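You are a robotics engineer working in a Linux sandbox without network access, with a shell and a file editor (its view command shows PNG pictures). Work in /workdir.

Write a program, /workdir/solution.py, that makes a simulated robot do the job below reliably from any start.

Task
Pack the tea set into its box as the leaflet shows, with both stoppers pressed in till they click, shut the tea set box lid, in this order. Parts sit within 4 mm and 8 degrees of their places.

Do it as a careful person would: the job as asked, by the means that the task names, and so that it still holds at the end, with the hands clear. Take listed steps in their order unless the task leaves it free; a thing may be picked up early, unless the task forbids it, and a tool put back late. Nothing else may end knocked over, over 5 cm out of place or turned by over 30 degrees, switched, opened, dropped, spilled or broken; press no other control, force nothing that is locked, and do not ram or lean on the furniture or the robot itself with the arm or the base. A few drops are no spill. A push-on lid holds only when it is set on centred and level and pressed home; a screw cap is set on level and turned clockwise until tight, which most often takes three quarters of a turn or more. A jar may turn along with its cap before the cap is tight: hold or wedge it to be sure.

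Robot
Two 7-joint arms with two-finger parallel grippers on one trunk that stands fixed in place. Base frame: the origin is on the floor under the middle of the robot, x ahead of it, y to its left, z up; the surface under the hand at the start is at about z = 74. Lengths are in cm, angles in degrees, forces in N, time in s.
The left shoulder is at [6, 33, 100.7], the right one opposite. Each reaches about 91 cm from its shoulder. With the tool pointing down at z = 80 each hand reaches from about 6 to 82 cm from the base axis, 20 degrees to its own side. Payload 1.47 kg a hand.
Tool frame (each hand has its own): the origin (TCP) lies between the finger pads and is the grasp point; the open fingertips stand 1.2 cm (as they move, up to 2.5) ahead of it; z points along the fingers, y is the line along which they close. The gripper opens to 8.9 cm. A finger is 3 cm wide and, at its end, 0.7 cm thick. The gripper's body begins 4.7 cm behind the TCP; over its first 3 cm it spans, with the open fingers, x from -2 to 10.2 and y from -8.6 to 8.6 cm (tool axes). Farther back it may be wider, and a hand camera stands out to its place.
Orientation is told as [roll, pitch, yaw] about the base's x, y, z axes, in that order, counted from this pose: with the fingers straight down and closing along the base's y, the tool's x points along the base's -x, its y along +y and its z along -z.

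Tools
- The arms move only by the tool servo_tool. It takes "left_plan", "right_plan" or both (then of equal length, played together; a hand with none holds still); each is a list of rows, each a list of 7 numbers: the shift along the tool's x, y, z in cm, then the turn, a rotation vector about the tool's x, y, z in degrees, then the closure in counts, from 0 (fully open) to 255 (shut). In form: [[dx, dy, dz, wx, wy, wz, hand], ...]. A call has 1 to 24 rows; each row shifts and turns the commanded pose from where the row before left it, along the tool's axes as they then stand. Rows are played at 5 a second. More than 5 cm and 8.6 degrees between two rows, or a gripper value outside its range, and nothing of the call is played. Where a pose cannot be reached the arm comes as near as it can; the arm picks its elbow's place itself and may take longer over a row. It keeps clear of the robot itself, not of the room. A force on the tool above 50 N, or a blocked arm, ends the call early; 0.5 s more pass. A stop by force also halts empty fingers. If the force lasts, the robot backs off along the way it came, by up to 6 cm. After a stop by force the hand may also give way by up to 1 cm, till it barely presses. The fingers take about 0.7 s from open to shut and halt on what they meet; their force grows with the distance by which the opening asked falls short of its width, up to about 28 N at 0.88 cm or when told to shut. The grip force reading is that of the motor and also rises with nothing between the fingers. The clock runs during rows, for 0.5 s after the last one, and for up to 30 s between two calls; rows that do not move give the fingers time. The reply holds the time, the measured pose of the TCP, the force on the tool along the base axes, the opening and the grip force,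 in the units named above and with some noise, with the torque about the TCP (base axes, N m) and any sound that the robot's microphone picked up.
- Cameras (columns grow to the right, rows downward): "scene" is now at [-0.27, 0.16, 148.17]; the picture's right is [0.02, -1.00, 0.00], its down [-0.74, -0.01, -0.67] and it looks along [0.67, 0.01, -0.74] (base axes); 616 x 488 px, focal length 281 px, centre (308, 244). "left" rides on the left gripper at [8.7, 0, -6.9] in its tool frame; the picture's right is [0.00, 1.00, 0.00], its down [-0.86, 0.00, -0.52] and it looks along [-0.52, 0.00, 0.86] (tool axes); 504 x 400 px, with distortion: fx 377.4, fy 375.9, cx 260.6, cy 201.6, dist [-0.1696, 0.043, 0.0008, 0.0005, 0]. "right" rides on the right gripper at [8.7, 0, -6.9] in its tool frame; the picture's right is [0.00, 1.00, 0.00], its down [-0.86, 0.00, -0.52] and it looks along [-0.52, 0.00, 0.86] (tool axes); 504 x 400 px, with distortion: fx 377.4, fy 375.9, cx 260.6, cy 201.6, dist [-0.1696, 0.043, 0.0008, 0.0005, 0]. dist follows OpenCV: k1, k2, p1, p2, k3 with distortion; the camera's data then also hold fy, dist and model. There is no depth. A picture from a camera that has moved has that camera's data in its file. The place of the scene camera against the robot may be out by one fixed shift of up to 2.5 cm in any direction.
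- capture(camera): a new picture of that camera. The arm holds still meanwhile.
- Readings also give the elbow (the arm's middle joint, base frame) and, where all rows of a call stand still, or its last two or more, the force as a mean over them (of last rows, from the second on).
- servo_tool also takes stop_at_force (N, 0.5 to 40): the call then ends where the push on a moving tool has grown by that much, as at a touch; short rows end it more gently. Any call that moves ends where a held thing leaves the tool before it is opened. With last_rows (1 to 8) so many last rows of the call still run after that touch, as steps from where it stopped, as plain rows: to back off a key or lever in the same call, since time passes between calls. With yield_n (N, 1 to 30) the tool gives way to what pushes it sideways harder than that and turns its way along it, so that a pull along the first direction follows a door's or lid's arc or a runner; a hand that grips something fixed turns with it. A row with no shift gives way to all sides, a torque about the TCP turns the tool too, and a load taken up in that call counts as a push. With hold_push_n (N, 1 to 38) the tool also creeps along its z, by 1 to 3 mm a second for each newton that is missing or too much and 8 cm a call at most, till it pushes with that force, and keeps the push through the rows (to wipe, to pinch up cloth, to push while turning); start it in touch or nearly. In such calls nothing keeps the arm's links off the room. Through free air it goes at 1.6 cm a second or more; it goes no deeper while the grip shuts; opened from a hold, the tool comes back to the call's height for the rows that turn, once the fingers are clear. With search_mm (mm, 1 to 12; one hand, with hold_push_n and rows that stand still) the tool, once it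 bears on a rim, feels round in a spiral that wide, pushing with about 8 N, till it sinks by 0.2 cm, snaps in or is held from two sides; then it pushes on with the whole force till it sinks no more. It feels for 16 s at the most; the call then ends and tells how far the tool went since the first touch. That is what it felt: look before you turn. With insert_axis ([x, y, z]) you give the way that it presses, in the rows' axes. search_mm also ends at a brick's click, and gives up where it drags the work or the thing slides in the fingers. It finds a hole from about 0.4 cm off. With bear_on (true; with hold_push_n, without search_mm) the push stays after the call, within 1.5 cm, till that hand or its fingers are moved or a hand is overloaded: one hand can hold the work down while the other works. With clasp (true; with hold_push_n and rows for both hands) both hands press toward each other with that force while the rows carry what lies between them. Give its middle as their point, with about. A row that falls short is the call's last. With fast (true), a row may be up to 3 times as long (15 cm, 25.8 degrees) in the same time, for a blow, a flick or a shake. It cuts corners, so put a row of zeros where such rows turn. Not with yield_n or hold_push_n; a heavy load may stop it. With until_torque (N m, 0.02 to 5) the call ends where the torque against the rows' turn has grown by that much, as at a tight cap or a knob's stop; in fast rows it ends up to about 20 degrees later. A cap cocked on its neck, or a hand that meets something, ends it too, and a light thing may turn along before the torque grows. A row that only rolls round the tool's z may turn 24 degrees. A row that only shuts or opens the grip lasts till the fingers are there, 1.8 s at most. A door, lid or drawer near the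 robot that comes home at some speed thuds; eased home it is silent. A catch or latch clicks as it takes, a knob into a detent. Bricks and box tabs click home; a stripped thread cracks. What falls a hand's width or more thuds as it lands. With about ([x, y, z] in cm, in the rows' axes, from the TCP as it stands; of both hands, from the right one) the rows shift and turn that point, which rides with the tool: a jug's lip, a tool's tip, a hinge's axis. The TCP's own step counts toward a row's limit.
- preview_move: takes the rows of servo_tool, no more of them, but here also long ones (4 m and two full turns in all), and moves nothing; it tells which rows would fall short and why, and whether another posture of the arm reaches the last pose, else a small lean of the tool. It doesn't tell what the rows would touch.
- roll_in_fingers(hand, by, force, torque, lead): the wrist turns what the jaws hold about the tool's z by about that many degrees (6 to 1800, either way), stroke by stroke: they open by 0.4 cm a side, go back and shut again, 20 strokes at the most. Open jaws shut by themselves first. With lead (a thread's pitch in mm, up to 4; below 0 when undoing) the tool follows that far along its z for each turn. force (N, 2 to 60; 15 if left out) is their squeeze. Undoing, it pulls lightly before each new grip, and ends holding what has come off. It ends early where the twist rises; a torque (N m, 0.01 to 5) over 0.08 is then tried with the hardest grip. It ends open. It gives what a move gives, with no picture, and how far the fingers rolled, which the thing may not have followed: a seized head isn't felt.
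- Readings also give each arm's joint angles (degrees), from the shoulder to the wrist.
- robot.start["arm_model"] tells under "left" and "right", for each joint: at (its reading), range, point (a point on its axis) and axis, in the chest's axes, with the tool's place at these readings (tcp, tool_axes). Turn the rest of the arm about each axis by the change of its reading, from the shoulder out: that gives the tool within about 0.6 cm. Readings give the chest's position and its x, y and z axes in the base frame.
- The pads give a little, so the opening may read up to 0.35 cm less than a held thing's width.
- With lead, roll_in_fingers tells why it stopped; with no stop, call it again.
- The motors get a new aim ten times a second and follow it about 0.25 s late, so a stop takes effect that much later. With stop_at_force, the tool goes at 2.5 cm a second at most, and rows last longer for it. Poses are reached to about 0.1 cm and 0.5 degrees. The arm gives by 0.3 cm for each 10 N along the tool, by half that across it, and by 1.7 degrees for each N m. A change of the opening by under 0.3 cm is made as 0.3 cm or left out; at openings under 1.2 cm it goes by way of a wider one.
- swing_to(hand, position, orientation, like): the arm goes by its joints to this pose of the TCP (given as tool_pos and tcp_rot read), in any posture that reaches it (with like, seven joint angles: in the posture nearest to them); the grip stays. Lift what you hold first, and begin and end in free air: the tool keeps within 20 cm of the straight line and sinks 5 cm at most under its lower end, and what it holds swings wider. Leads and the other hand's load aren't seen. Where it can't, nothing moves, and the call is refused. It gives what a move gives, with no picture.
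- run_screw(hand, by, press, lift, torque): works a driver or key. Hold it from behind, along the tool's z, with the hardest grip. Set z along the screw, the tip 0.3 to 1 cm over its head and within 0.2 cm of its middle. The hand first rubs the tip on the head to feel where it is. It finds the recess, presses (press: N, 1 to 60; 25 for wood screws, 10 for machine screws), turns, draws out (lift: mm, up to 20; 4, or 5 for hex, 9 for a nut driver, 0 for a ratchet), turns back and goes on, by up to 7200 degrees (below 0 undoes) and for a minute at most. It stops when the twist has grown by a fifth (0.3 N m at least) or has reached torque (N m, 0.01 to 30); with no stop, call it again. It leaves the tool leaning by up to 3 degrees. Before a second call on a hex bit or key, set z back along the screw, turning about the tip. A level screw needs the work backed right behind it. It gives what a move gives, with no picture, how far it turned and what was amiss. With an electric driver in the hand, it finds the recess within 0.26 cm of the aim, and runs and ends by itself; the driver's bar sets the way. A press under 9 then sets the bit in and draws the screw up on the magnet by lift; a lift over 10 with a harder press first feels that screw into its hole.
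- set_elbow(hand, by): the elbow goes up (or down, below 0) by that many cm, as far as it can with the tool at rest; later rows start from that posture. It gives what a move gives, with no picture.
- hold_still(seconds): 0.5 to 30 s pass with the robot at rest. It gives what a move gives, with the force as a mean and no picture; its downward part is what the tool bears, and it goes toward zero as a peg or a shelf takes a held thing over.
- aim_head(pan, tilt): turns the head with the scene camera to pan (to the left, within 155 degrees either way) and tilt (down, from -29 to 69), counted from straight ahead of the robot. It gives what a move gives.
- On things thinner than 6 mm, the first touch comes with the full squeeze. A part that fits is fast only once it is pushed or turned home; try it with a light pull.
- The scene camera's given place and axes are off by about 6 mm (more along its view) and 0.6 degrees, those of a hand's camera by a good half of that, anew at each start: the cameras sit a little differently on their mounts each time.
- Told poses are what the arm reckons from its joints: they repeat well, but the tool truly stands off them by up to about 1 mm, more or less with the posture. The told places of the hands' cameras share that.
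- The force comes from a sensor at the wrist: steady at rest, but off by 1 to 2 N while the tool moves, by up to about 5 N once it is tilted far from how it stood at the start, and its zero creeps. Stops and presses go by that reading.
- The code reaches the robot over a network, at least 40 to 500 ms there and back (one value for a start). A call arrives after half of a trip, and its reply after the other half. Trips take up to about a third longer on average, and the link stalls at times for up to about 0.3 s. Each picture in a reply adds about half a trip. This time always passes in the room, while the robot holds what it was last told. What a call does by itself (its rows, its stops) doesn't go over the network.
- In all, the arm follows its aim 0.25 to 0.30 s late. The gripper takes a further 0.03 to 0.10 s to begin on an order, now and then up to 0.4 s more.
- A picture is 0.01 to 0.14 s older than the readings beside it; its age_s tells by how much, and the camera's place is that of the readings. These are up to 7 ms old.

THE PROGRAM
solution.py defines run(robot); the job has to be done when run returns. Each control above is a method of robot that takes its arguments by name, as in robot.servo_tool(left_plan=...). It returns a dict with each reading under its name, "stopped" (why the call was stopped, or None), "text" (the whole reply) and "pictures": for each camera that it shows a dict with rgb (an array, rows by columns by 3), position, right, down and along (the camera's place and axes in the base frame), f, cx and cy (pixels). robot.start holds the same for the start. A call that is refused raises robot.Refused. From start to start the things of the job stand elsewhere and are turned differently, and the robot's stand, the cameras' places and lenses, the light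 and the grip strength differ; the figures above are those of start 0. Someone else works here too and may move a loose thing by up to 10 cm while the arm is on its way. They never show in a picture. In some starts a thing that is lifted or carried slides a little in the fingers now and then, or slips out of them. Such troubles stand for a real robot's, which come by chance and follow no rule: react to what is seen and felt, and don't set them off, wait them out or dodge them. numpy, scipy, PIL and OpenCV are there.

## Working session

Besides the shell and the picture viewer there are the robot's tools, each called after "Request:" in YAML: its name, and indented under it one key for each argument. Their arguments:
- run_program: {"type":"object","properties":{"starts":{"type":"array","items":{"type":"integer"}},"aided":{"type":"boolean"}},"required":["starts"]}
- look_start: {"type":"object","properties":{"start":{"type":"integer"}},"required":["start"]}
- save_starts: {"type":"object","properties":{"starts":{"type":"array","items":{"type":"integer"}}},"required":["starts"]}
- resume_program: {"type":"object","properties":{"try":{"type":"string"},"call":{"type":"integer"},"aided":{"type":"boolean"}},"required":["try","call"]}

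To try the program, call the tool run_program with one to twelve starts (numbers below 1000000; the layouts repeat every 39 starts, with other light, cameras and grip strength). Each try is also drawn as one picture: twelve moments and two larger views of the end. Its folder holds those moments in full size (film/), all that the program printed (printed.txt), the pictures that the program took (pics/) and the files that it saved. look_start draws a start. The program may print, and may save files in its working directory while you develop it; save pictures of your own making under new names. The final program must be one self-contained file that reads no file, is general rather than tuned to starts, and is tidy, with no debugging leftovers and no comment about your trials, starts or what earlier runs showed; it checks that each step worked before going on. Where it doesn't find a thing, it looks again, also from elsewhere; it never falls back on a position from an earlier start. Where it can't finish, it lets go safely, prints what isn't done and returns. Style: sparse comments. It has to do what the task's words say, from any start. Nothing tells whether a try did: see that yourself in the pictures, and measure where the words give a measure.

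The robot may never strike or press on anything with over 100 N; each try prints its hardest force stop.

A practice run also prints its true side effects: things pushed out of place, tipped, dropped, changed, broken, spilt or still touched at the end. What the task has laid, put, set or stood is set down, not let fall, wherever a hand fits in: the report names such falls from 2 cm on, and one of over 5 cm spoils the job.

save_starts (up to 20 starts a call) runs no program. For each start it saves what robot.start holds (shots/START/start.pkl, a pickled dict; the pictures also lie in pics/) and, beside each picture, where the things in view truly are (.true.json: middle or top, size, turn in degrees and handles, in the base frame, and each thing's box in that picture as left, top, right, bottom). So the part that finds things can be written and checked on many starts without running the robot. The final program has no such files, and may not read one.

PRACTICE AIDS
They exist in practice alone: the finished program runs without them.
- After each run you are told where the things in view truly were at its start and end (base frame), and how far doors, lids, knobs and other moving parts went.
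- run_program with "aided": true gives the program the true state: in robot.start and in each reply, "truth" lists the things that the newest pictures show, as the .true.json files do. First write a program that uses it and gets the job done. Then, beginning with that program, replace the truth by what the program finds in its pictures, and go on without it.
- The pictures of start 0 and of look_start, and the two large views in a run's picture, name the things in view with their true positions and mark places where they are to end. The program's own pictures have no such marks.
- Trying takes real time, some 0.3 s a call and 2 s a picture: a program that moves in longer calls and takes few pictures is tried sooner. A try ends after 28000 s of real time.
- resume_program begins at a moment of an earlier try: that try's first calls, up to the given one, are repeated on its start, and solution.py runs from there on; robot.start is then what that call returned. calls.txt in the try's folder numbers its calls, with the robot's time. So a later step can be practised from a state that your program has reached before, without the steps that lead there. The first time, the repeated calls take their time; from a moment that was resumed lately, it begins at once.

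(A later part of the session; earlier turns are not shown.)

Request:
run_program:
  starts: [24,27]
  aided: true

```text
start 24: the program crashed; ended at 150 s after 97 calls; force stops 0; side effects: none; picture: runs/009_start24/film.png
truly, at the start (base frame, cm): tea set box middle [62.7, 1.0, 75.8], turned -85.0 degrees; celadon pot middle [61.3, 31.9, 76.4], turned -39.0 degrees; celadon pot lid middle [41.8, 6.2, 75.4], turned 20.0 degrees; celadon pitcher middle [27.0, -11.7, 76.6], turned -51.0 degrees; celadon strainer middle [59.3, -27.3, 75.2], turned -121.0 degrees; small caddy middle [48.5, 33.5, 76.5], turned -21.0 degrees; small caddy middle [35.7, -30.8, 76.5], turned 80.0 degrees; celadon cup middle [37.4, 25.1, 75.5], turned 90.0 degrees; celadon cup middle [26.6, 25.4, 75.5], turned 81.0 degrees; celadon cup middle [26.1, 34.2, 75.5], turned -108.0 degrees; celadon cup middle [37.7, -19.0, 75.5], turned 162.0 degrees; celadon cup middle [25.3, -33.3, 75.5], turned 101.0 degrees; celadon cup middle [33.4, 1.1, 75.5], turned -112.0 degrees; clay tea pet middle [43.3, 13.6, 75.4], turned 96.0 degrees; clay lid rest middle [24.5, -1.6, 75.3], turned -79.0 degrees; bamboo scoop middle [55.8, -44.8, 74.7], turned -38.0 degrees
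truly, at the end (base frame, cm): tea set box middle [62.7, 1.0, 75.8], turned -85.0 degrees; celadon pot middle [61.3, 31.9, 76.4], turned -39.0 degrees; celadon pot lid middle [41.8, 6.3, 75.4], turned 21.0 degrees; celadon pitcher middle [27.0, -11.8, 76.6], turned -52.0 degrees; celadon strainer middle [59.3, -27.3, 75.2], turned -121.0 degrees; small caddy middle [48.5, 33.5, 76.5], turned -21.0 degrees; small caddy middle [35.7, -30.8, 76.5], turned 80.0 degrees; celadon cup middle [37.4, 25.1, 75.5], turned 90.0 degrees; celadon cup middle [26.6, 25.4, 75.5], turned 81.0 degrees; celadon cup middle [26.1, 34.2, 75.5], turned -108.0 degrees; celadon cup middle [37.7, -19.0, 75.5], turned 162.0 degrees; celadon cup middle [25.3, -33.3, 75.5], turned 101.0 degrees; celadon cup middle [33.4, 1.1, 75.5], turned -112.0 degrees; clay tea pet middle [43.3, 13.6, 75.4], turned 96.0 degrees; clay lid rest middle [24.5, -1.6, 75.3], turned -79.0 degrees; bamboo scoop middle [55.8, -44.8, 74.7], turned -38.0 degrees
, 31.7, 95.2] [-0.4, -0.1, 0.4] 5.25 None
24.5
up1 128.3 [27.09, -11.66, 81.77] [0.1, -0.2, 128.9] [42.6, -16.7, 3.0, 162.1, 1.9, 34.6, 95.0] [0.0, 0.2, -0.6] 5.25 None
24.8
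lifted 129.6 [26.87, -11.72, 89.9] [-0.1, 0.1, 129.0] [42.0, -29.8, 3.7, 156.3, 2.1, 53.4, 95.0] [-0.1, -0.8, -0.9] 5.25 None
want [45, -6, 97] 90 0 [ 34.68   0.83  -0.   115.46  -0.01  63.7  124.7 ] [0.]
got 131.9 [45.04, -6.01, 96.97] [-0.1, 0.1, 90.0] [33.3, 0.9, 1.5, 115.5, -0.2, 63.6, 124.8] [-0.1, -0.4, -0.8] 5.25 None
shown 131.9 [45.04, -6.01, 96.97] [-0.1, 0.1, 90.0] [33.3, 0.9, 1.5, 115.5, -0.2, 63.6, 124.8] [-0.1, -0.4, -0.8] 5.25 None
want [45.    0.6  99.86] -90 -59 [ 22.05  -4.55  -0.05 132.21  75.08  55.33  63.19] [0.]
got 133.2 [45.02, 0.62, 99.86] [0.0, -59.2, -90.0] [13.2, -4.6, 8.5, 132.2, 75.7, 56.0, 62.8] [-0.1, 0.0, -0.7] 5.42 None
want [27.0, -11.7, 90] 129 0 [ 45.39 -29.54  -0.   155.94  -0.01  53.6   96.42] [0.]
got 135.5 [26.95, -11.77, 90.0] [-0.2, 0.1, 128.8] [43.1, -29.8, 2.4, 156.2, 1.4, 53.4, 95.5] [0.0, -0.1, -0.7] 5.25 None
STOP stopped in row 7 (right hand): the force on the tool changed by as much as was asked; the commanded pose now lies on the row's line, as far along as the tool got
set 139.0 [27.03, -11.77, 80.72] [-0.2, 0.1, 129.2] [42.0, -15.0, 3.7, 163.0, 1.6, 31.8, 95.0] [0.0, 0.1, 0.0] 5.25 stopped in row 7 (right hand): the force on the tool changed by as much as was asked; the commanded pose now lies on the row's line, as far along as the tool got
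want [35, 45, 115] 180 0 [-22.44 -29.     0.   113.81  -0.    95.19 -22.45] [0.]
got 144.6 [34.98, 45.08, 115.03] [0.2, 0.3, -179.9] [-22.0, -29.2, -0.6, 114.0, 0.0, 95.0, -22.4] [-0.3, 1.2, 0.3] 5.42 None
want [42.8, -45.6, 88] 180 0 [-18.95  -8.25  -0.   141.37  -0.01  46.88 -18.93] [0.]
got 147.9 [42.81, -45.67, 87.97] [-0.2, -0.2, 179.9] [-17.1, -8.0, -2.0, 141.1, -0.2, 47.2, -18.8] [-0.1, -0.1, 0.2] 6.83 None
[]
Traceback (most recent call last):
  File "solution.py", line 157, in run
    b.move(h,[*xy,82],R,grip=CNT(6.5));cap(b,h,'x');t=[t for t in b.st2['truth'] if 'stopper' in t['name']];print(t);xy=t[0]['centre'][:2]
                                                                                                                        ~^^^
IndexError: list index out of range

start 27: the program ran to its end; ended at 41 s after 28 calls; force stops 0; side effects: gs box lid is still touched; picture: runs/009_start27/film.png
truly, at the start (base frame, cm): tea set box middle [43.8, 7.7, 75.8], turned -86.0 degrees; celadon pot middle [52.6, 45.9, 76.4], turned -97.0 degrees; celadon pot lid middle [37.1, 37.2, 75.4], turned -90.0 degrees; celadon strainer middle [60.9, -24.2, 75.2], turned 178.0 degrees; small caddy middle [43.7, 38.5, 76.5], turned 178.0 degrees; small caddy middle [51.2, -25.5, 76.5], turned -152.0 degrees; celadon cup middle [42.5, 47.6, 75.5], turned 67.0 degrees; celadon cup middle [27.6, 34.0, 75.5], turned -33.0 degrees; celadon cup middle [23.2, 4.2, 75.5], turned -115.0 degrees; celadon cup middle [28.4, -35.4, 75.5], turned -35.0 degrees; celadon cup middle [23.1, -12.0, 75.5], turned -171.0 degrees; clay tea pet middle [24.7, 49.0, 75.4], turned 146.0 degrees; clay lid rest middle [42.3, -19.6, 75.3], turned -112.0 degrees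; bamboo scoop middle [50.5, -38.8, 74.7], turned -121.0 degrees; caddy stopper middle [33.0, -17.0, 75.1], turned 103.0 degrees; tea set box lid middle [61.7, 9.0, 87.3], turned to 108.0 degrees (shut 0.0, open 108.0)
truly, at the end (base frame, cm): tea set box middle [43.8, 7.7, 75.8], turned -86.0 degrees; celadon pot middle [52.6, 45.9, 76.4], turned -97.0 degrees; celadon pot lid middle [37.1, 37.2, 75.4], turned -90.0 degrees; celadon pitcher middle [68.4, 7.3, 76.6], turned -91.0 degrees; celadon strainer middle [60.9, -24.2, 75.2], turned 178.0 degrees; small caddy middle [43.7, 38.5, 76.5], turned 178.0 degrees; small caddy middle [51.2, -25.5, 76.5], turned -152.0 degrees; celadon cup middle [42.5, 47.6, 75.5], turned 67.0 degrees; celadon cup middle [61.8, 21.7, 75.5], turned 58.0 degrees; celadon cup middle [27.6, 34.0, 75.5], turned -33.0 degrees; celadon cup middle [23.2, 4.2, 75.5], turned -115.0 degrees; celadon cup middle [28.4, -35.4, 75.5], turned -35.0 degrees; celadon cup middle [23.1, -12.0, 75.5], turned -171.0 degrees; clay tea pet middle [24.7, 49.0, 75.4], turned 146.0 degrees; clay lid rest middle [42.3, -19.6, 75.3], turned -112.0 degrees; bamboo scoop middle [50.5, -38.8, 74.7], turned -121.0 degrees
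truly, parts that move: tea set box lid turns from 0 (shut) to 108 (open) degrees: 108 at the start, 99.1 to 108 on the way, 99.1 at the end
want [35, -45, 115] 180 0 [-22.49 -29.06   0.   113.86  -0.01  95.19 -22.47] [0.]
got 3.1 [35.04, -44.93, 114.99] [0.2, 0.1, 179.9] [-21.7, -29.2, -0.4, 114.0, -0.3, 95.0, -21.9] [0.1, 0.2, 0.0] 8.89 None
want [35, 35, 115] 180 0 [ -3.9  -33.25   0.   116.7   -0.01  96.54  -3.93] [0.]
got 6.6 [35.03, 35.01, 114.97] [0.1, -0.1, 179.8] [-2.9, -33.1, -0.7, 116.6, -0.3, 96.6, -3.7] [0.3, -0.2, -0.2] 8.89 None
want [52, 8, 112] 184 10 [31.08  2.64 -0.   91.08 -5.85 78.12 35.84] [0.]
got 8.2 [51.99, 7.95, 111.93] [-0.3, 9.9, -176.1] [28.1, 2.8, 3.2, 90.9, -6.2, 78.3, 36.0] [0.3, -0.4, -0.3] 8.89 None
[(108.0, [[62.5, 9.0, 99.8]])]
want [50, -25, 106] 90 -40 [ -9.18  -5.56  -0.01 114.59  39.95  81.19  70.79] [0.]
got 10.9 [50.05, -24.99, 105.96] [0.3, -40.0, 89.7] [-11.2, -5.4, 1.9, 114.5, 40.1, 81.4, 70.8] [-1.4, -0.5, 0.1] 8.89 None
want [ 64.68   9.   107.86] 94 0 [ 22.26  41.42   0.    39.    -0.    99.58 -63.77] [0.]
got 13.8 [64.69, 9.0, 107.87] [-0.1, 0.1, 94.1] [21.9, 41.0, 0.9, 39.8, -0.5, 99.1, -63.4] [0.3, 0.0, 0.1] 8.89 None
STOP stopped in row 7 (left hand): the force on the tool changed by as much as was asked; the commanded pose now lies on the row's line, as far along as the tool got
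behind 18.5 [64.09, 9.14, 102.21] [0.1, 0.0, 93.6] [21.5, 33.1, 1.3, 62.3, -0.7, 84.7, -63.7] [0.9, 0.1, 0.5] 0.0 stopped in row 7 (left hand): the force on the tool changed by as much as was asked; the commanded pose now lies on the row's line, as far along as the tool got
at 100 21.0 [60.05, 8.89, 103.16] [-0.3, 0.1, 94.3] [22.6, 23.3, 1.9, 75.8, -0.8, 80.6, -61.2] [1.9, 0.7, 4.4] 0.0 None
[2.0, 0.7, 4.7] []
[]
at 92 24.7 [56.74, 8.66, 103.5] [0.2, 0.0, 93.9] [23.5, 17.2, 2.6, 83.9, -0.7, 79.1, -60.0] [0.9, 1.3, 7.9] 0.0 None
[0.6, 1.0, 7.6] []
[]
at 85 28.3 [53.88, 8.42, 103.43] [0.0, 0.1, 94.0] [24.2, 11.8, 3.3, 91.3, -0.6, 76.9, -58.4] [-1.0, 1.8, 9.3] 0.0 None
[-0.3, 1.5, 9.2] []
[]
at 78 31.8 [51.21, 8.23, 103.1] [-0.2, -0.3, 94.1] [25.1, 7.2, 4.1, 97.8, -0.9, 75.0, -56.6] [-1.3, 1.8, 9.4] 0.0 None
[-1.4, 1.9, 9.6] []
[]
at 70 35.4 [47.95, 7.96, 102.19] [0.3, -0.3, 94.0] [25.9, 2.4, 5.1, 105.0, -0.3, 73.0, -54.9] [-2.7, 2.4, 8.0] 0.0 None
[-2.8, 2.2, 8.0] []
[]
at 60 39.3 [44.21, 7.71, 100.41] [0.4, 0.2, 94.0] [26.8, -3.3, 6.3, 114.4, 0.8, 69.0, -53.2] [-1.7, -0.6, 3.6] 0.0 None
[-0.2, -0.1, 0.1] []
[]
```

```bash
cd /workdir; for d in runs/*start24 runs/*start27; do ls -d $d; stat -c '%y %n' $d/solution.py $d/film.png; done; grep -vE "^(want|got)" $(ls -d runs/*start24 | tail -1)/printed.txt | sed -E 's/\[([-0-9.]+, ){6}[-0-9.]+\]//' | cut -c1-260
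```

```text
runs/008_start24
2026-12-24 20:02:40.067607215 +0000 runs/008_start24/solution.py
1970-01-01 00:00:00.000000000 +0000 runs/008_start24/film.png
runs/009_start24
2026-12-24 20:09:33.682006541 +0000 runs/009_start24/solution.py
1970-01-01 00:00:00.000000000 +0000 runs/009_start24/film.png
runs/009_start27
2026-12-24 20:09:33.551244939 +0000 runs/009_start27/solution.py
1970-01-01 00:00:00.000000000 +0000 runs/009_start27/film.png
[{'name': 'celadon pot lid', 'centre': [41.8, 6.2, 75.4], 'size': [4.0, 4.0, 2.7], 'yaw': 20.0, 'tilt': 0, 'foot_top_z': [74.0, 76.7]}]
down 18.5 [41.82, 6.2, 78.21] [-0.2, 0.1, 180.0]  [0.1, -0.1, 0.0] 3.08 None
grip 19.6 [41.8, 6.2, 78.21] [-0.2, 0.1, 180.0]  [0.1, 0.1, 0.0] 1.29 None
28.0
up1 20.6 [41.77, 6.21, 79.16] [0.3, 0.1, 179.9]  [0.4, 0.4, -0.4] 1.29 None
27.9
lifted 22.3 [41.85, 6.22, 90.07] [-0.1, -0.1, 180.0]  [0.4, 0.5, -0.4] 1.29 None
shown 25.5 [44.99, 6.01, 96.97] [0.1, -0.1, -90.3]  [0.0, 0.2, -0.1] 1.29 None
STOP stopped in row 8 (left hand): the force on the tool changed by as much as was asked; the commanded pose now lies on the row's line, as far along as the tool got
set 33.9 [41.8, 6.24, 78.23] [0.0, 0.0, -180.0]  [0.3, 0.6, 0.7] 1.29 stopped in row 8 (left hand): the force on the tool changed by as much as was asked; the commanded pose now lies on the row's line, as far along as the tool got
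[{'name': 'celadon pot lid', 'centre': [41.8, 6.3, 75.4], 'size': [4.0, 4.0, 2.7], 'yaw': 20.0, 'tilt': 0, 'foot_top_z': [74.0, 76.7]}]
down 43.6 [41.79, 6.31, 76.64] [0.0, -0.1, -180.0]  [-0.1, -0.1, 0.5] 6.05 None
grip 45.2 [41.79, 6.32, 76.67] [0.1, 0.1, -180.0]  [0.1, 0.1, 0.6] 3.92 None
27.3
up1 46.3 [41.82, 6.25, 77.6] [0.1, 0.2, -180.0]  [0.6, 0.2, -0.3] 3.92 None
26.5
lifted 47.7 [41.81, 6.28, 89.95] [-0.3, -0.1, -179.9]  [0.6, 0.2, 0.0] 3.92 None
shown 51.0 [45.02, 6.0, 97.01] [-0.3, 0.1, -89.9]  [-0.2, 0.2, -0.1] 3.92 None
STOP stopped in row 7 (left hand): the force on the tool changed by as much as was asked; the commanded pose now lies on the row's line, as far along as the tool got
set 59.3 [41.8, 6.29, 76.65] [0.0, 0.0, 179.8]  [0.2, 0.1, 0.5] 3.92 stopped in row 7 (left hand): the force on the tool changed by as much as was asked; the commanded pose now lies on the row's line, as far along as the tool got
[{'name': 'celadon pitcher', 'centre': [27.0, -11.7, 76.6], 'size': [5.8, 5.8, 5.2], 'yaw': -51.0, 'tilt': 0, 'foot_top_z': [74.0, 79.2]}]
down 79.8 [27.04, -11.69, 78.95] [0.0, 0.1, 128.9]  [0.1, 0.0, -0.1] 7.66 None
grip 81.4 [27.02, -11.69, 79.0] [0.0, 0.1, 128.9]  [0.1, 0.0, 0.1] 5.53 None
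27.2
up1 82.5 [27.02, -11.71, 79.94] [-0.1, 0.1, 129.0]  [-0.1, -0.1, -0.5] 5.53 None
27.8
lifted 83.9 [26.98, -11.77, 89.89] [0.1, 0.1, 128.9]  [0.0, -0.1, -1.3] 5.53 None
shown 86.4 [45.04, -6.01, 97.02] [-0.1, 0.2, 89.8]  [0.0, 0.2, -0.6] 5.53 None
STOP stopped in row 7 (right hand): the force on the tool changed by as much as was asked; the commanded pose now lies on the row's line, as far along as the tool got
set 93.8 [26.98, -11.73, 78.99] [0.0, 0.0, 129.0]  [-0.5, -0.3, 0.8] 5.53 stopped in row 7 (right hand): the force on the tool changed by as much as was asked; the commanded pose now lies on the row's line, as far along as the tool got
[{'name': 'celadon pitcher', 'centre': [27.0, -11.7, 76.6], 'size': [5.8, 5.8, 5.2], 'yaw': -51.0, 'tilt': 0, 'foot_top_z': [74.0, 79.2]}]
down 103.6 [26.96, -11.74, 80.18] [-0.4, 0.0, 129.0]  [-0.2, -0.3, -0.3] 7.53 None
grip 105.2 [27.11, -11.6, 80.14] [0.1, 0.0, 129.0]  [0.4, 1.1, 2.5] 5.32 None
22.8
up1 106.3 [26.89, -11.73, 81.0] [0.3, 0.0, 129.0]  [0.0, -0.1, 0.0] 5.32 None
22.8
lifted 107.7 [26.99, -11.81, 90.03] [-0.2, 0.0, 129.0]  [0.0, 0.3, -0.3] 5.32 None
shown 110.2 [45.04, -5.96, 97.0] [-0.1, 0.1, 90.0]  [-0.1, 0.4, -0.6] 5.32 None
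STOP stopped in row 5 (right hand): the force on the tool changed by as much as was asked; the commanded pose now lies on the row's line, as far along as the tool got
set 116.8 [27.01, -11.67, 80.6] [0.1, -0.2, 128.9]  [0.2, -0.1, 0.5] 5.25 stopped in row 5 (right hand): the force on the tool changed by as much as was asked; the commanded pose now lies on the row's line, as far along as the tool got
[{'name': 'celadon pitcher', 'centre': [27.0, -11.7, 76.6], 'size': [5.8, 5.8, 5.2], 'yaw': -52.0, 'tilt': 0, 'foot_top_z': [74.0, 79.2]}]
down 126.1 [26.97, -11.71, 80.7] [0.1, -0.2, 128.9]  [-0.1, 0.0, 0.1] 7.28 None
grip 127.2 [26.96, -11.71, 80.73] [-0.3, 0.1, 129.4]  [-0.4, -0.1, 0.4] 5.25 None
24.5
up1 128.3 [27.09, -11.66, 81.77] [0.1, -0.2, 128.9]  [0.0, 0.2, -0.6] 5.25 None
24.8
lifted 129.6 [26.87, -11.72, 89.9] [-0.1, 0.1, 129.0]  [-0.1, -0.8, -0.9] 5.25 None
shown 131.9 [45.04, -6.01, 96.97] [-0.1, 0.1, 90.0]  [-0.1, -0.4, -0.8] 5.25 None
STOP stopped in row 7 (right hand): the force on the tool changed by as much as was asked; the commanded pose now lies on the row's line, as far along as the tool got
set 139.0 [27.03, -11.77, 80.72] [-0.2, 0.1, 129.2]  [0.0, 0.1, 0.0] 5.25 stopped in row 7 (right hand): the force on the tool changed by as much as was asked; the commanded pose now lies on the row's line, as far along as the tool got
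[]
Traceback (most recent call last):
  File "solution.py", line 157, in run
    b.move(h,[*xy,82],R,grip=CNT(6.5));cap(b,h,'x');t=[t for t in b.st2['truth'] if 'stopper' in t['name']];print(t);xy=t[0]['centre'][:2]
                                                                                                                        ~^^^
IndexError: list index out of range
```

```bash
cd /workdir; ls; ls dev runs; cat dev/cam.py dev/kin.py dev/k0.py dev/lib0.py dev/exp_common.py; cat solution.py | tail -120
```

```text
dev
pics
runs
shots
solution.py
start0
dev:
ba.py
ba2.py
cal0.pkl
cam.py
exp_common.py
k0.py
kin.py
lay.py
lib0.py
m0.png
m1.png
m2.png
m3.png
mk.py
mont.py
ortho.py
side.py
v.png
v2.png

runs:
002_start1
004_start0
005_start0
007_start0
008_start24
009_start24
009_start27
import numpy as np, cv2, json
class Cam:
    def __init__(s,d,rgb=None):
        s.rgb=d.get('rgb') if rgb is None else rgb
        s.p=np.array(d['position'],float)
        R=np.array([d['right'],d['down'],d['along']],float).T
        u,_,vt=np.linalg.svd(R); s.R=u@vt
        s.K=np.array([[d['f'],0,d['cx']],[0,d.get('fy',d['f']),d['cy']],[0,0,1]],float)
        s.dist=np.array(d.get('dist',[0]*5),float)
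    def proj(s,P):
        P=np.asarray(P,float); c=(P-s.p)@s.R
        x=c[...,0]/c[...,2]; y=c[...,1]/c[...,2]; r2=x*x+y*y
        k1,k2,p1,p2,k3=s.dist; f=1+r2*(k1+r2*(k2+r2*k3))
        xd=x*f+2*p1*x*y+p2*(r2+2*x*x); yd=y*f+p1*(r2+2*y*y)+2*p2*x*y
        return np.stack([s.K[0,0]*xd+s.K[0,2],s.K[1,1]*yd+s.K[1,2]],-1)
    def ray(s,uv):
        uv=np.asarray(uv,float); n=cv2.undistortPoints(uv.reshape(-1,1,2),s.K,s.dist).reshape(-1,2)
        return (np.c_[n,np.ones(len(n))]@s.R.T).reshape(uv.shape[:-1]+(3,))
    def at(s,uv,z):
        d=s.ray(uv); return s.p+d*((z-s.p[2])/d[...,2])[...,None]
def load(path):
    return Cam(json.load(open(path+'.json')),cv2.imread(path+'.png')[...,::-1].copy())
def tri(cs,uvs):
    A=np.zeros((3,3));b=np.zeros(3)
    for c,uv in zip(cs,uvs):
        d=c.ray(uv);d/=np.linalg.norm(d);M=np.eye(3)-np.outer(d,d);A+=M;b+=M@c.p
    return np.linalg.solve(A,b)
import numpy as np
from scipy.spatial.transform import Rotation as Rot
DOWN=np.diag([-1.,1,-1])
def rot_of(rpy): return Rot.from_euler('xyz',rpy,degrees=True).as_matrix()@DOWN
def rpy_of(R): return Rot.from_matrix(R@DOWN).as_euler('xyz',degrees=True)
def tool_rot(yaw,tilt=0.):
    """tilt>0 raises the camera"""
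    return rot_of([0,tilt,yaw])
def skew(a): return np.array([[0,-a[2],a[1]],[a[2],0,-a[0]],[-a[1],a[0],0]])
class Kin:
    def __init__(s,start,side):
        m=start['arm_model'][side]
        C=np.array(start['chest axes'],float).T; c=np.array(start['chest position'],float)
        s.side=side
        s.at=np.radians(m['at']); s.lim=np.radians(m['range'])
        s.pts=np.array(m['point'])@C.T+c
        ax=np.array(m['axis'])@C.T; s.ax=ax/np.linalg.norm(ax,axis=1)[:,None]
        s.K=np.array([skew(a) for a in s.ax]); s.K2=s.K@s.K
        s.tcp=C@np.array(m['tcp'])+c
        u,_,vt=np.linalg.svd(C@np.array(m['tool_axes']).T); s.R=u@vt
    def fk(s,q):
        q=np.atleast_2d(q); d=q-s.at; n=len(q)
        R=np.broadcast_to(np.eye(3),(n,3,3)); t=np.zeros((n,3))
        P=np.empty((n,7,3)); A=np.empty((n,7,3))
        for i in range(7):
            P[:,i]=R@s.pts[i]+t; A[:,i]=R@s.ax[i]
            R=R@(np.eye(3)+np.sin(d[:,i])[:,None,None]*s.K[i]+(1-np.cos(d[:,i]))[:,None,None]*s.K2[i])
            t=P[:,i]-R@s.pts[i]
        return R@s.tcp+t,R@s.R,P,A
    def seed(s,p,R):
        sg=s.ax[0][2]; z=R[:,:,2]
        w=p-z*24.7-s.pts[0]
        az=np.arctan2(w[:,1],np.maximum(w[:,0],3))
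        out=np.c_[np.cos(az),np.sin(az),0*az]
        side=np.c_[-np.sin(az),np.cos(az),0*az]
        lean=np.arctan2((z*out).sum(1),-z[:,2])
        r=np.hypot(w[:,0],w[:,1])-7.6*np.cos(lean); h=w[:,2]-7.6*np.sin(lean)
        a,b=29.77,35.12; d=np.clip(np.hypot(r,h),14,64)
        q=np.zeros((len(p),7)); q[:,0]=az*sg
        q[:,1]=np.arctan2(r,h)-np.arccos((a*a+d*d-b*b)/(2*a*d))-0.177
        q[:,3]=np.pi-np.arccos((a*a+b*b-d*d)/(2*a*b))+0.4
        q[:,5]=np.pi-lean-q[:,1]-q[:,3]
        Q=s.fk(q)[1]; M=Q.transpose(0,2,1)@R
        q[:,6]=np.arctan2(M[:,1,0]-M[:,0,1],M[:,0,0]+M[:,1,1])*np.sign(s.ax[6]@s.R[:,2])
        return q
    def ik(s,p,R,q,iters=40,pref=None):
        q=np.array(np.atleast_2d(q),float); p=np.atleast_2d(p); R=R.reshape(-1,3,3)
        for it in range(iters):
            t,Q,P,A=s.fk(q)
            e=np.c_[(p-t)/30,Rot.from_matrix(R@Q.transpose(0,2,1)).as_rotvec()]
            J=np.concatenate([np.cross(A,t[:,None]-P)/30,A],2).transpose(0,2,1)
            Ji=J.transpose(0,2,1)@np.linalg.inv(J@J.transpose(0,2,1)+1e-3*np.eye(6))
            d=(Ji@e[...,None])[...,0]
            if pref is not None and it<iters-6:
                z=np.zeros_like(q); z[:,2]=0.5*(pref-q[:,2])
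                d+=z-(Ji@(J@z[...,None]))[...,0]
            d*=np.minimum(1,0.5/(np.abs(d).max(1)+1e-9))[:,None]
            q+=d
        t,Q,P,A=s.fk(q)
        err=np.linalg.norm(p-t,axis=1)+30*np.linalg.norm(Rot.from_matrix(R@Q.transpose(0,2,1)).as_rotvec(),axis=1)
        return (q+np.pi)%(2*np.pi)-np.pi,err

if __name__=='__main__':
    import pickle,time
    np.set_printoptions(precision=1,suppress=True,linewidth=150)
    st=pickle.load(open('/workdir/shots/0/start.pkl','rb'))
    for side in ('left','right'):
        k=Kin(st,side)
        C=[([60,20,80],180,0),([60,-20,80],90,0),([30,20,77],-90,0),([86,35,77],180,30),([75,20,76],90,45),([40,10,110],150,20),([25,33,76],180,0)]
        p=np.array([c[0] for c in C],float);R=np.array([tool_rot(*c[1:]) for c in C])
        t=time.time();q0=k.seed(p,R); q,e=k.ik(p,R,q0,20,0.); print(time.time()-t)
        print(np.c_[np.degrees(q0),np.degrees(q),e])
import numpy as np
from scipy.spatial.transform import Rotation as Rot
DOWN=np.diag([-1.,1,-1])
def rot_of(rpy): return Rot.from_euler('xyz',rpy,degrees=True).as_matrix()@DOWN
def rpy_of(R): return Rot.from_matrix(R@DOWN).as_euler('xyz',degrees=True)
def tool_rot(yaw,tilt=0.):
    """tilt>0 raises the camera"""
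    return rot_of([0,tilt,yaw])
def skew(a): return np.array([[0,-a[2],a[1]],[a[2],0,-a[0]],[-a[1],a[0],0]])
class Kin:
    def __init__(s,start,side):
        m=start['arm_model'][side]
        C=np.array(start['chest axes'],float).T; c=np.array(start['chest position'],float)
        s.side=side
        s.at=np.radians(m['at']); s.lim=np.radians(m['range'])
        s.pts=np.array(m['point'])@C.T+c
        ax=np.array(m['axis'])@C.T; s.ax=ax/np.linalg.norm(ax,axis=1)[:,None]
        s.K=np.array([skew(a) for a in s.ax]); s.K2=s.K@s.K
        s.tcp=C@np.array(m['tcp'])+c
        u,_,vt=np.linalg.svd(C@np.array(m['tool_axes']).T); s.R=u@vt
    def fk(s,q):
        q=np.atleast_2d(q); d=q-s.at; n=len(q)
        R=np.broadcast_to(np.eye(3),(n,3,3)); t=np.zeros((n,3))
        P=np.empty((n,7,3)); A=np.empty((n,7,3))
        for i in range(7):
            P[:,i]=R@s.pts[i]+t; A[:,i]=R@s.ax[i]
            R=R@(np.eye(3)+np.sin(d[:,i])[:,None,None]*s.K[i]+(1-np.cos(d[:,i]))[:,None,None]*s.K2[i])
            t=P[:,i]-R@s.pts[i]
        return R@s.tcp+t,R@s.R,P,A
    def seed(s,p,R):
        sg=s.ax[0][2]; z=R[:,:,2]
        w=p-z*24.7-s.pts[0]
        az=np.arctan2(w[:,1],np.maximum(w[:,0],3))
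        out=np.c_[np.cos(az),np.sin(az),0*az]
        side=np.c_[-np.sin(az),np.cos(az),0*az]
        lean=np.arctan2((z*out).sum(1),-z[:,2])
        r=np.hypot(w[:,0],w[:,1])-7.6*np.cos(lean); h=w[:,2]-7.6*np.sin(lean)
        a,b=29.77,35.12; d=np.clip(np.hypot(r,h),14,64)
        q=np.zeros((len(p),7)); q[:,0]=az*sg
        q[:,1]=np.arctan2(r,h)-np.arccos((a*a+d*d-b*b)/(2*a*d))-0.177
        q[:,3]=np.pi-np.arccos((a*a+b*b-d*d)/(2*a*b))+0.4
        q[:,5]=np.pi-lean-q[:,1]-q[:,3]
        Q=s.fk(q)[1]; M=Q.transpose(0,2,1)@R
        q[:,6]=np.arctan2(M[:,1,0]-M[:,0,1],M[:,0,0]+M[:,1,1])*np.sign(s.ax[6]@s.R[:,2])
        return q
    def ik(s,p,R,q,iters=40,pref=None):
        q=np.array(np.atleast_2d(q),float); p=np.atleast_2d(p); R=R.reshape(-1,3,3)
        for it in range(iters):
            t,Q,P,A=s.fk(q)
            e=np.c_[(p-t)/30,Rot.from_matrix(R@Q.transpose(0,2,1)).as_rotvec()]
            J=np.concatenate([np.cross(A,t[:,None]-P)/30,A],2).transpose(0,2,1)
            Ji=J.transpose(0,2,1)@np.linalg.inv(J@J.transpose(0,2,1)+1e-3*np.eye(6))
            d=(Ji@e[...,None])[...,0]
            if pref is not None and it<iters-6:
                z=np.zeros_like(q); z[:,2]=0.5*(pref-q[:,2])
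                d+=z-(Ji@(J@z[...,None]))[...,0]
            d*=np.minimum(1,0.5/(np.abs(d).max(1)+1e-9))[:,None]
            q+=d
        t,Q,P,A=s.fk(q)
        err=np.linalg.norm(p-t,axis=1)+30*np.linalg.norm(Rot.from_matrix(R@Q.transpose(0,2,1)).as_rotvec(),axis=1)
        return (q+np.pi)%(2*np.pi)-np.pi,err

import numpy as np, cv2, pickle, time
from scipy.spatial.transform import Rotation as Rot
R0=np.diag([-1.,1,-1])
def rot_of(rpy): return Rot.from_euler('xyz',rpy,degrees=True).as_matrix()@R0
class B:
    def __init__(s,robot):
        s.r=robot; s.st=robot.start; s.grip={'left':0,'right':0}
    def pose(s,h): return np.array(s.st[h+'_tool_pos'],float), rot_of(s.st[h+'_tcp_rot'])
    def rows(s,h,p,R,step=4.5,ang=8.0,grip=None):
        p0,Ra=s.pose(h); p=np.array(p,float)
        rv=Rot.from_matrix(Ra.T@R).as_rotvec(degrees=True)
        n=max(1,int(np.ceil(max(np.linalg.norm(p-p0)/step,np.linalg.norm(rv)/ang))))
        out=[];Rc=Ra
        g=s.grip[h] if grip is None else grip
        for i in range(n):
            out.append([*(Rc.T@(p-p0)/n),*(rv/n),g]); Rc=Rc@Rot.from_rotvec(rv/n,degrees=True).as_matrix()
        s.grip[h]=g
        return [[float(v) for v in r] for r in out]
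    def move(s,h,p,R,step=4.5,grip=None,**k):
        rows=s.rows(h,p,R,step,grip=grip)
        for i in range(0,len(rows),24):
            s.st=s.r.servo_tool(**{h+'_plan':rows[i:i+24]},**k)
            if s.st['stopped']: print('STOP',s.st['stopped']);break
        return s.st
    def cap(s,c):
        s.st2=s.r.capture(camera=c); return s.st2
np.set_printoptions(precision=2,suppress=True,linewidth=170)
LOG=[]
def show(b,h,tag=''):
    r=b.st; print(tag,r['clock'],r[h+'_tool_pos'],r[h+'_tcp_rot'],r[h+'_joint angles'],r[h+'_wrist_force'],r[h+'_opening'],r['stopped'])
def swing(b,K,h,p,yaw,tilt=0,pref=0.):
    R=tool_rot(yaw,tilt); k=K[h]; P=np.array([p],float)
    q,e=k.ik(P,R[None],k.seed(P,R[None]),25,np.radians(pref))
    print('want',p,yaw,tilt,np.degrees(q[0]),e)
    try:
        b.st=b.r.swing_to(hand=h,position=list(map(float,p)),orientation=list(map(float,rpy_of(R))),like=list(map(float,np.degrees(q[0]))))
    except b.r.Refused as e: print('refused',e)
    show(b,h,'got')
    return R
def cap(b,h,tag):
    r=b.cap(h); LOG.append((tag,h,{k:v for k,v in b.st.items() if k.startswith(h)},r['pictures'][h]))
TIP=lambda w:np.interp(w,[0,1.88,3.68,5.4,7.2,8.88],[2.45,2.52,2.45,2.21,1.8,1.21])
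CNT=lambda w:float(np.clip(255*(1-w/8.88),0,255))
def view(b,K,o,tgt,d,yaw,tilt,tag):
    R=tool_rot(yaw,tilt); cam=np.array(tgt)-R@np.array([-.517,0,.856])*d
    swing(b,K,o,cam-R@np.array([8.7,0,-6.9]),yaw,tilt); cap(b,o,tag)
    def ik(s,p,R,q,iters=40,pref=None):
        q=np.array(np.atleast_2d(q),float); p=np.atleast_2d(p); R=R.reshape(-1,3,3)
        for it in range(iters):
            t,Q,P,A=s.fk(q)
            e=np.c_[(p-t)/30,Rot.from_matrix(R@Q.transpose(0,2,1)).as_rotvec()]
            J=np.concatenate([np.cross(A,t[:,None]-P)/30,A],2).transpose(0,2,1)
            Ji=J.transpose(0,2,1)@np.linalg.inv(J@J.transpose(0,2,1)+1e-3*np.eye(6))
            d=(Ji@e[...,None])[...,0]
            if pref is not None and it<iters-6:
                z=np.zeros_like(q); z[:,2]=0.5*(pref-q[:,2])
                d+=z-(Ji@(J@z[...,None]))[...,0]
            d*=np.minimum(1,0.5/(np.abs(d).max(1)+1e-9))[:,None]
            q+=d
        t,Q,P,A=s.fk(q)
        err=np.linalg.norm(p-t,axis=1)+30*np.linalg.norm(Rot.from_matrix(R@Q.transpose(0,2,1)).as_rotvec(),axis=1)
        return (q+np.pi)%(2*np.pi)-np.pi,err

import numpy as np, cv2, pickle, time
from scipy.spatial.transform import Rotation as Rot
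R0=np.diag([-1.,1,-1])
def rot_of(rpy): return Rot.from_euler('xyz',rpy,degrees=True).as_matrix()@R0
class B:
    def __init__(s,robot):
        s.r=robot; s.st=robot.start; s.grip={'left':0,'right':0}
    def pose(s,h): return np.array(s.st[h+'_tool_pos'],float), rot_of(s.st[h+'_tcp_rot'])
    def rows(s,h,p,R,step=4.5,ang=8.0,grip=None):
        p0,Ra=s.pose(h); p=np.array(p,float)
        rv=Rot.from_matrix(Ra.T@R).as_rotvec(degrees=True)
        n=max(1,int(np.ceil(max(np.linalg.norm(p-p0)/step,np.linalg.norm(rv)/ang))))
        out=[];Rc=Ra
        g=s.grip[h] if grip is None else grip
        for i in range(n):
            out.append([*(Rc.T@(p-p0)/n),*(rv/n),g]); Rc=Rc@Rot.from_rotvec(rv/n,degrees=True).as_matrix()
        s.grip[h]=g
        return [[float(v) for v in r] for r in out]
    def move(s,h,p,R,step=4.5,grip=None,**k):
        rows=s.rows(h,p,R,step,grip=grip)
        for i in range(0,len(rows),24):
            s.st=s.r.servo_tool(**{h+'_plan':rows[i:i+24]},**k)
            if s.st['stopped']: print('STOP',s.st['stopped']);break
        return s.st
    def cap(s,c):
        s.st2=s.r.capture(camera=c); return s.st2
np.set_printoptions(precision=2,suppress=True,linewidth=170)
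LOG=[]
def show(b,h,tag=''):
    r=b.st; print(tag,r['clock'],r[h+'_tool_pos'],r[h+'_tcp_rot'],r[h+'_joint angles'],r[h+'_wrist_force'],r[h+'_opening'],r['stopped'])
def swing(b,K,h,p,yaw,tilt=0,pref=0.):
    R=tool_rot(yaw,tilt); k=K[h]; P=np.array([p],float)
    q,e=k.ik(P,R[None],k.seed(P,R[None]),25,np.radians(pref))
    print('want',p,yaw,tilt,np.degrees(q[0]),e)
    try:
        b.st=b.r.swing_to(hand=h,position=list(map(float,p)),orientation=list(map(float,rpy_of(R))),like=list(map(float,np.degrees(q[0]))))
    except b.r.Refused as e: print('refused',e)
    show(b,h,'got')
    return R
def cap(b,h,tag):
    r=b.cap(h); LOG.append((tag,h,{k:v for k,v in b.st.items() if k.startswith(h)},r['pictures'][h]))
TIP=lambda w:np.interp(w,[0,1.88,3.68,5.4,7.2,8.88],[2.45,2.52,2.45,2.21,1.8,1.21])
CNT=lambda w:float(np.clip(255*(1-w/8.88),0,255))
def view(b,K,o,tgt,d,yaw,tilt,tag):
    R=tool_rot(yaw,tilt); cam=np.array(tgt)-R@np.array([-.517,0,.856])*d
    swing(b,K,o,cam-R@np.array([8.7,0,-6.9]),yaw,tilt); cap(b,o,tag)
def lidtest(b,K):
    h='left';hinge=np.array([55.0,8.5,77.7]);v=np.array([np.cos(np.radians(4)),np.sin(np.radians(4)),0]);Z=np.array([0,0,1.])
    def pt(a,rho,n): 
        a=np.radians(a);return hinge+rho*(-np.cos(a)*v+np.sin(a)*Z)+n*(np.sin(a)*v+np.cos(a)*Z)
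    def state():
        r=b.cap('left');print([ (t['now'],t['handles']) for t in r['truth'] if 'now' in t])
    R=swing(b,K,h,[52,8,112],184,10);state()
    swing(b,K,'right',[50,-25,106],90,-40);cap(b,'right','tab')
    R=swing(b,K,h,pt(108,23.3,0)+[2.5,0,8],94,0)
    b.move(h,b.pose(h)[0],R,grip=255)
    tip=np.array([0,0,2.45])
    b.move(h,pt(108,23.2,2.0)+tip,R,step=1,stop_at_force=4);show(b,h,'behind');cap(b,'right','tab')
    for a in (100,92,85,78,70,60):
        b.move(h,pt(a,23.2,1.0)+tip,R,step=.5,stop_at_force=15);show(b,h,'at %d'%a)
        r=b.r.hold_still(seconds=1);print(r['left_wrist_force'],[l for l in r['text'].split('\n') if 'sound' in l or 'heard' in l]);cap(b,'right','lid');print([ (t['now'],t['handles']) for t in b.st2['truth'] if 'now' in t])
def run(robot):
    b=B(robot); K={h:Kin(robot.start,h) for h in ('left','right')}
    swing(b,K,'right',[35,-45,115],180)
    swing(b,K,'left',[35,35,115],180)
    if robot.start['truth'][0]['centre'][0]<50: return lidtest(b,K)
    jobs=[('left','potlid',(41.8,6.2),180,1.05,1.7),('left','potlid',(41.8,6.2),180,4.0,0.25),
      ('right','pitcher',(27,-11.7),129,5.7,2.8),('right','pitcher',(27,-11.7),129,5.4,3.9),('right','pitcher',(27,-11.7),129,5.3,4.5)]
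    last=None
    for h,name,xy,yaw,w,zt in jobs:
        sg=1 if h=='left' else -1; o='right' if h=='left' else 'left'
        if last!=h:
            if last: swing(b,K,h,[35,45*sg,115],180); swing(b,K,o,[35,-45*sg,115],180)
            last=h
            view(b,K,o,[45,6*sg,96],24,90*sg,-59,'pre')
        R=swing(b,K,h,[*xy,88],yaw)
        z=74+zt+TIP(w)
        b.move(h,[*xy,z+5],R,grip=CNT(min(8.88,w+2))); cap(b,h,'above '+name)
        t=[t for t in b.st2['truth'] if name[-3:] in t['name'][-3:] and 'size' in t];print(t);xy=t[0]['centre'][:2]
        b.move(h,[*xy,z+5],R)
        b.move(h,[*xy,z],R,step=1,stop_at_force=5); show(b,h,'down')
        b.move(h,[*xy,z],R,grip=CNT(w-1)); show(b,h,'grip');print(b.st[h+'_grip_force']); pz=b.pose(h)[0]
        b.move(h,[*xy,z+1],R);show(b,h,'up1');print(b.st[h+'_grip_force'])
        b.move(h,[*xy,90],R);cap(b,h,'held '+name); show(b,h,'lifted')
        if not b.st['stopped']:
            swing(b,K,h,[45,6*sg,97],-90*sg); show(b,h,'shown')
            LOG.append(('holder',h,b.st,None))
            view(b,K,o,[45,6*sg,96],17,90*sg,-59,'side '+name)
            swing(b,K,h,[*xy,90],yaw)
            b.move(h,[*xy,z+1],R); b.move(h,[*xy,z-.3],R,step=.2,stop_at_force=3); show(b,h,'set')
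        b.move(h,b.pose(h)[0],R,grip=CNT(min(8.88,w+1.5))); b.move(h,[*xy,88],R)
        pickle.dump(LOG,open('log.pkl','wb'))
    swing(b,K,'left',[35,45,115],180)
    h='right';xy=[42.8,-45.6];R=swing(b,K,h,[*xy,88],180)
    b.move(h,[*xy,82],R,grip=CNT(6.5));cap(b,h,'x');t=[t for t in b.st2['truth'] if 'stopper' in t['name']];print(t);xy=t[0]['centre'][:2]
    z=74+1.15+2.42
    b.move(h,[*xy,82],R);b.move(h,[*xy,z],R,step=1,stop_at_force=5);b.move(h,[*xy,z],R,grip=CNT(3));show(b,h,'grip')
    b.move(h,[*xy,86],R);xy=[35.7,-30.8];b.move(h,[*xy,86],R);b.move(h,[*xy,z+5.3],R);cap(b,h,'x')
    for i in range(16):
        b.st=robot.servo_tool(right_plan=[[0,0,.12,0,0,0,b.grip[h]]]+[[0,0,0,0,0,0,b.grip[h]]]*2);show(b,h,'press')
        print([l for l in b.st['text'].split('\n') if not l.startswith(('left','right','chest','head','clock'))])
        if b.st['right_wrist_force'][2]>30: break
    b.move(h,b.pose(h)[0],R,grip=CNT(6.5));b.move(h,[*xy,88],R);cap(b,h,'x');print(b.st2['truth'])
```

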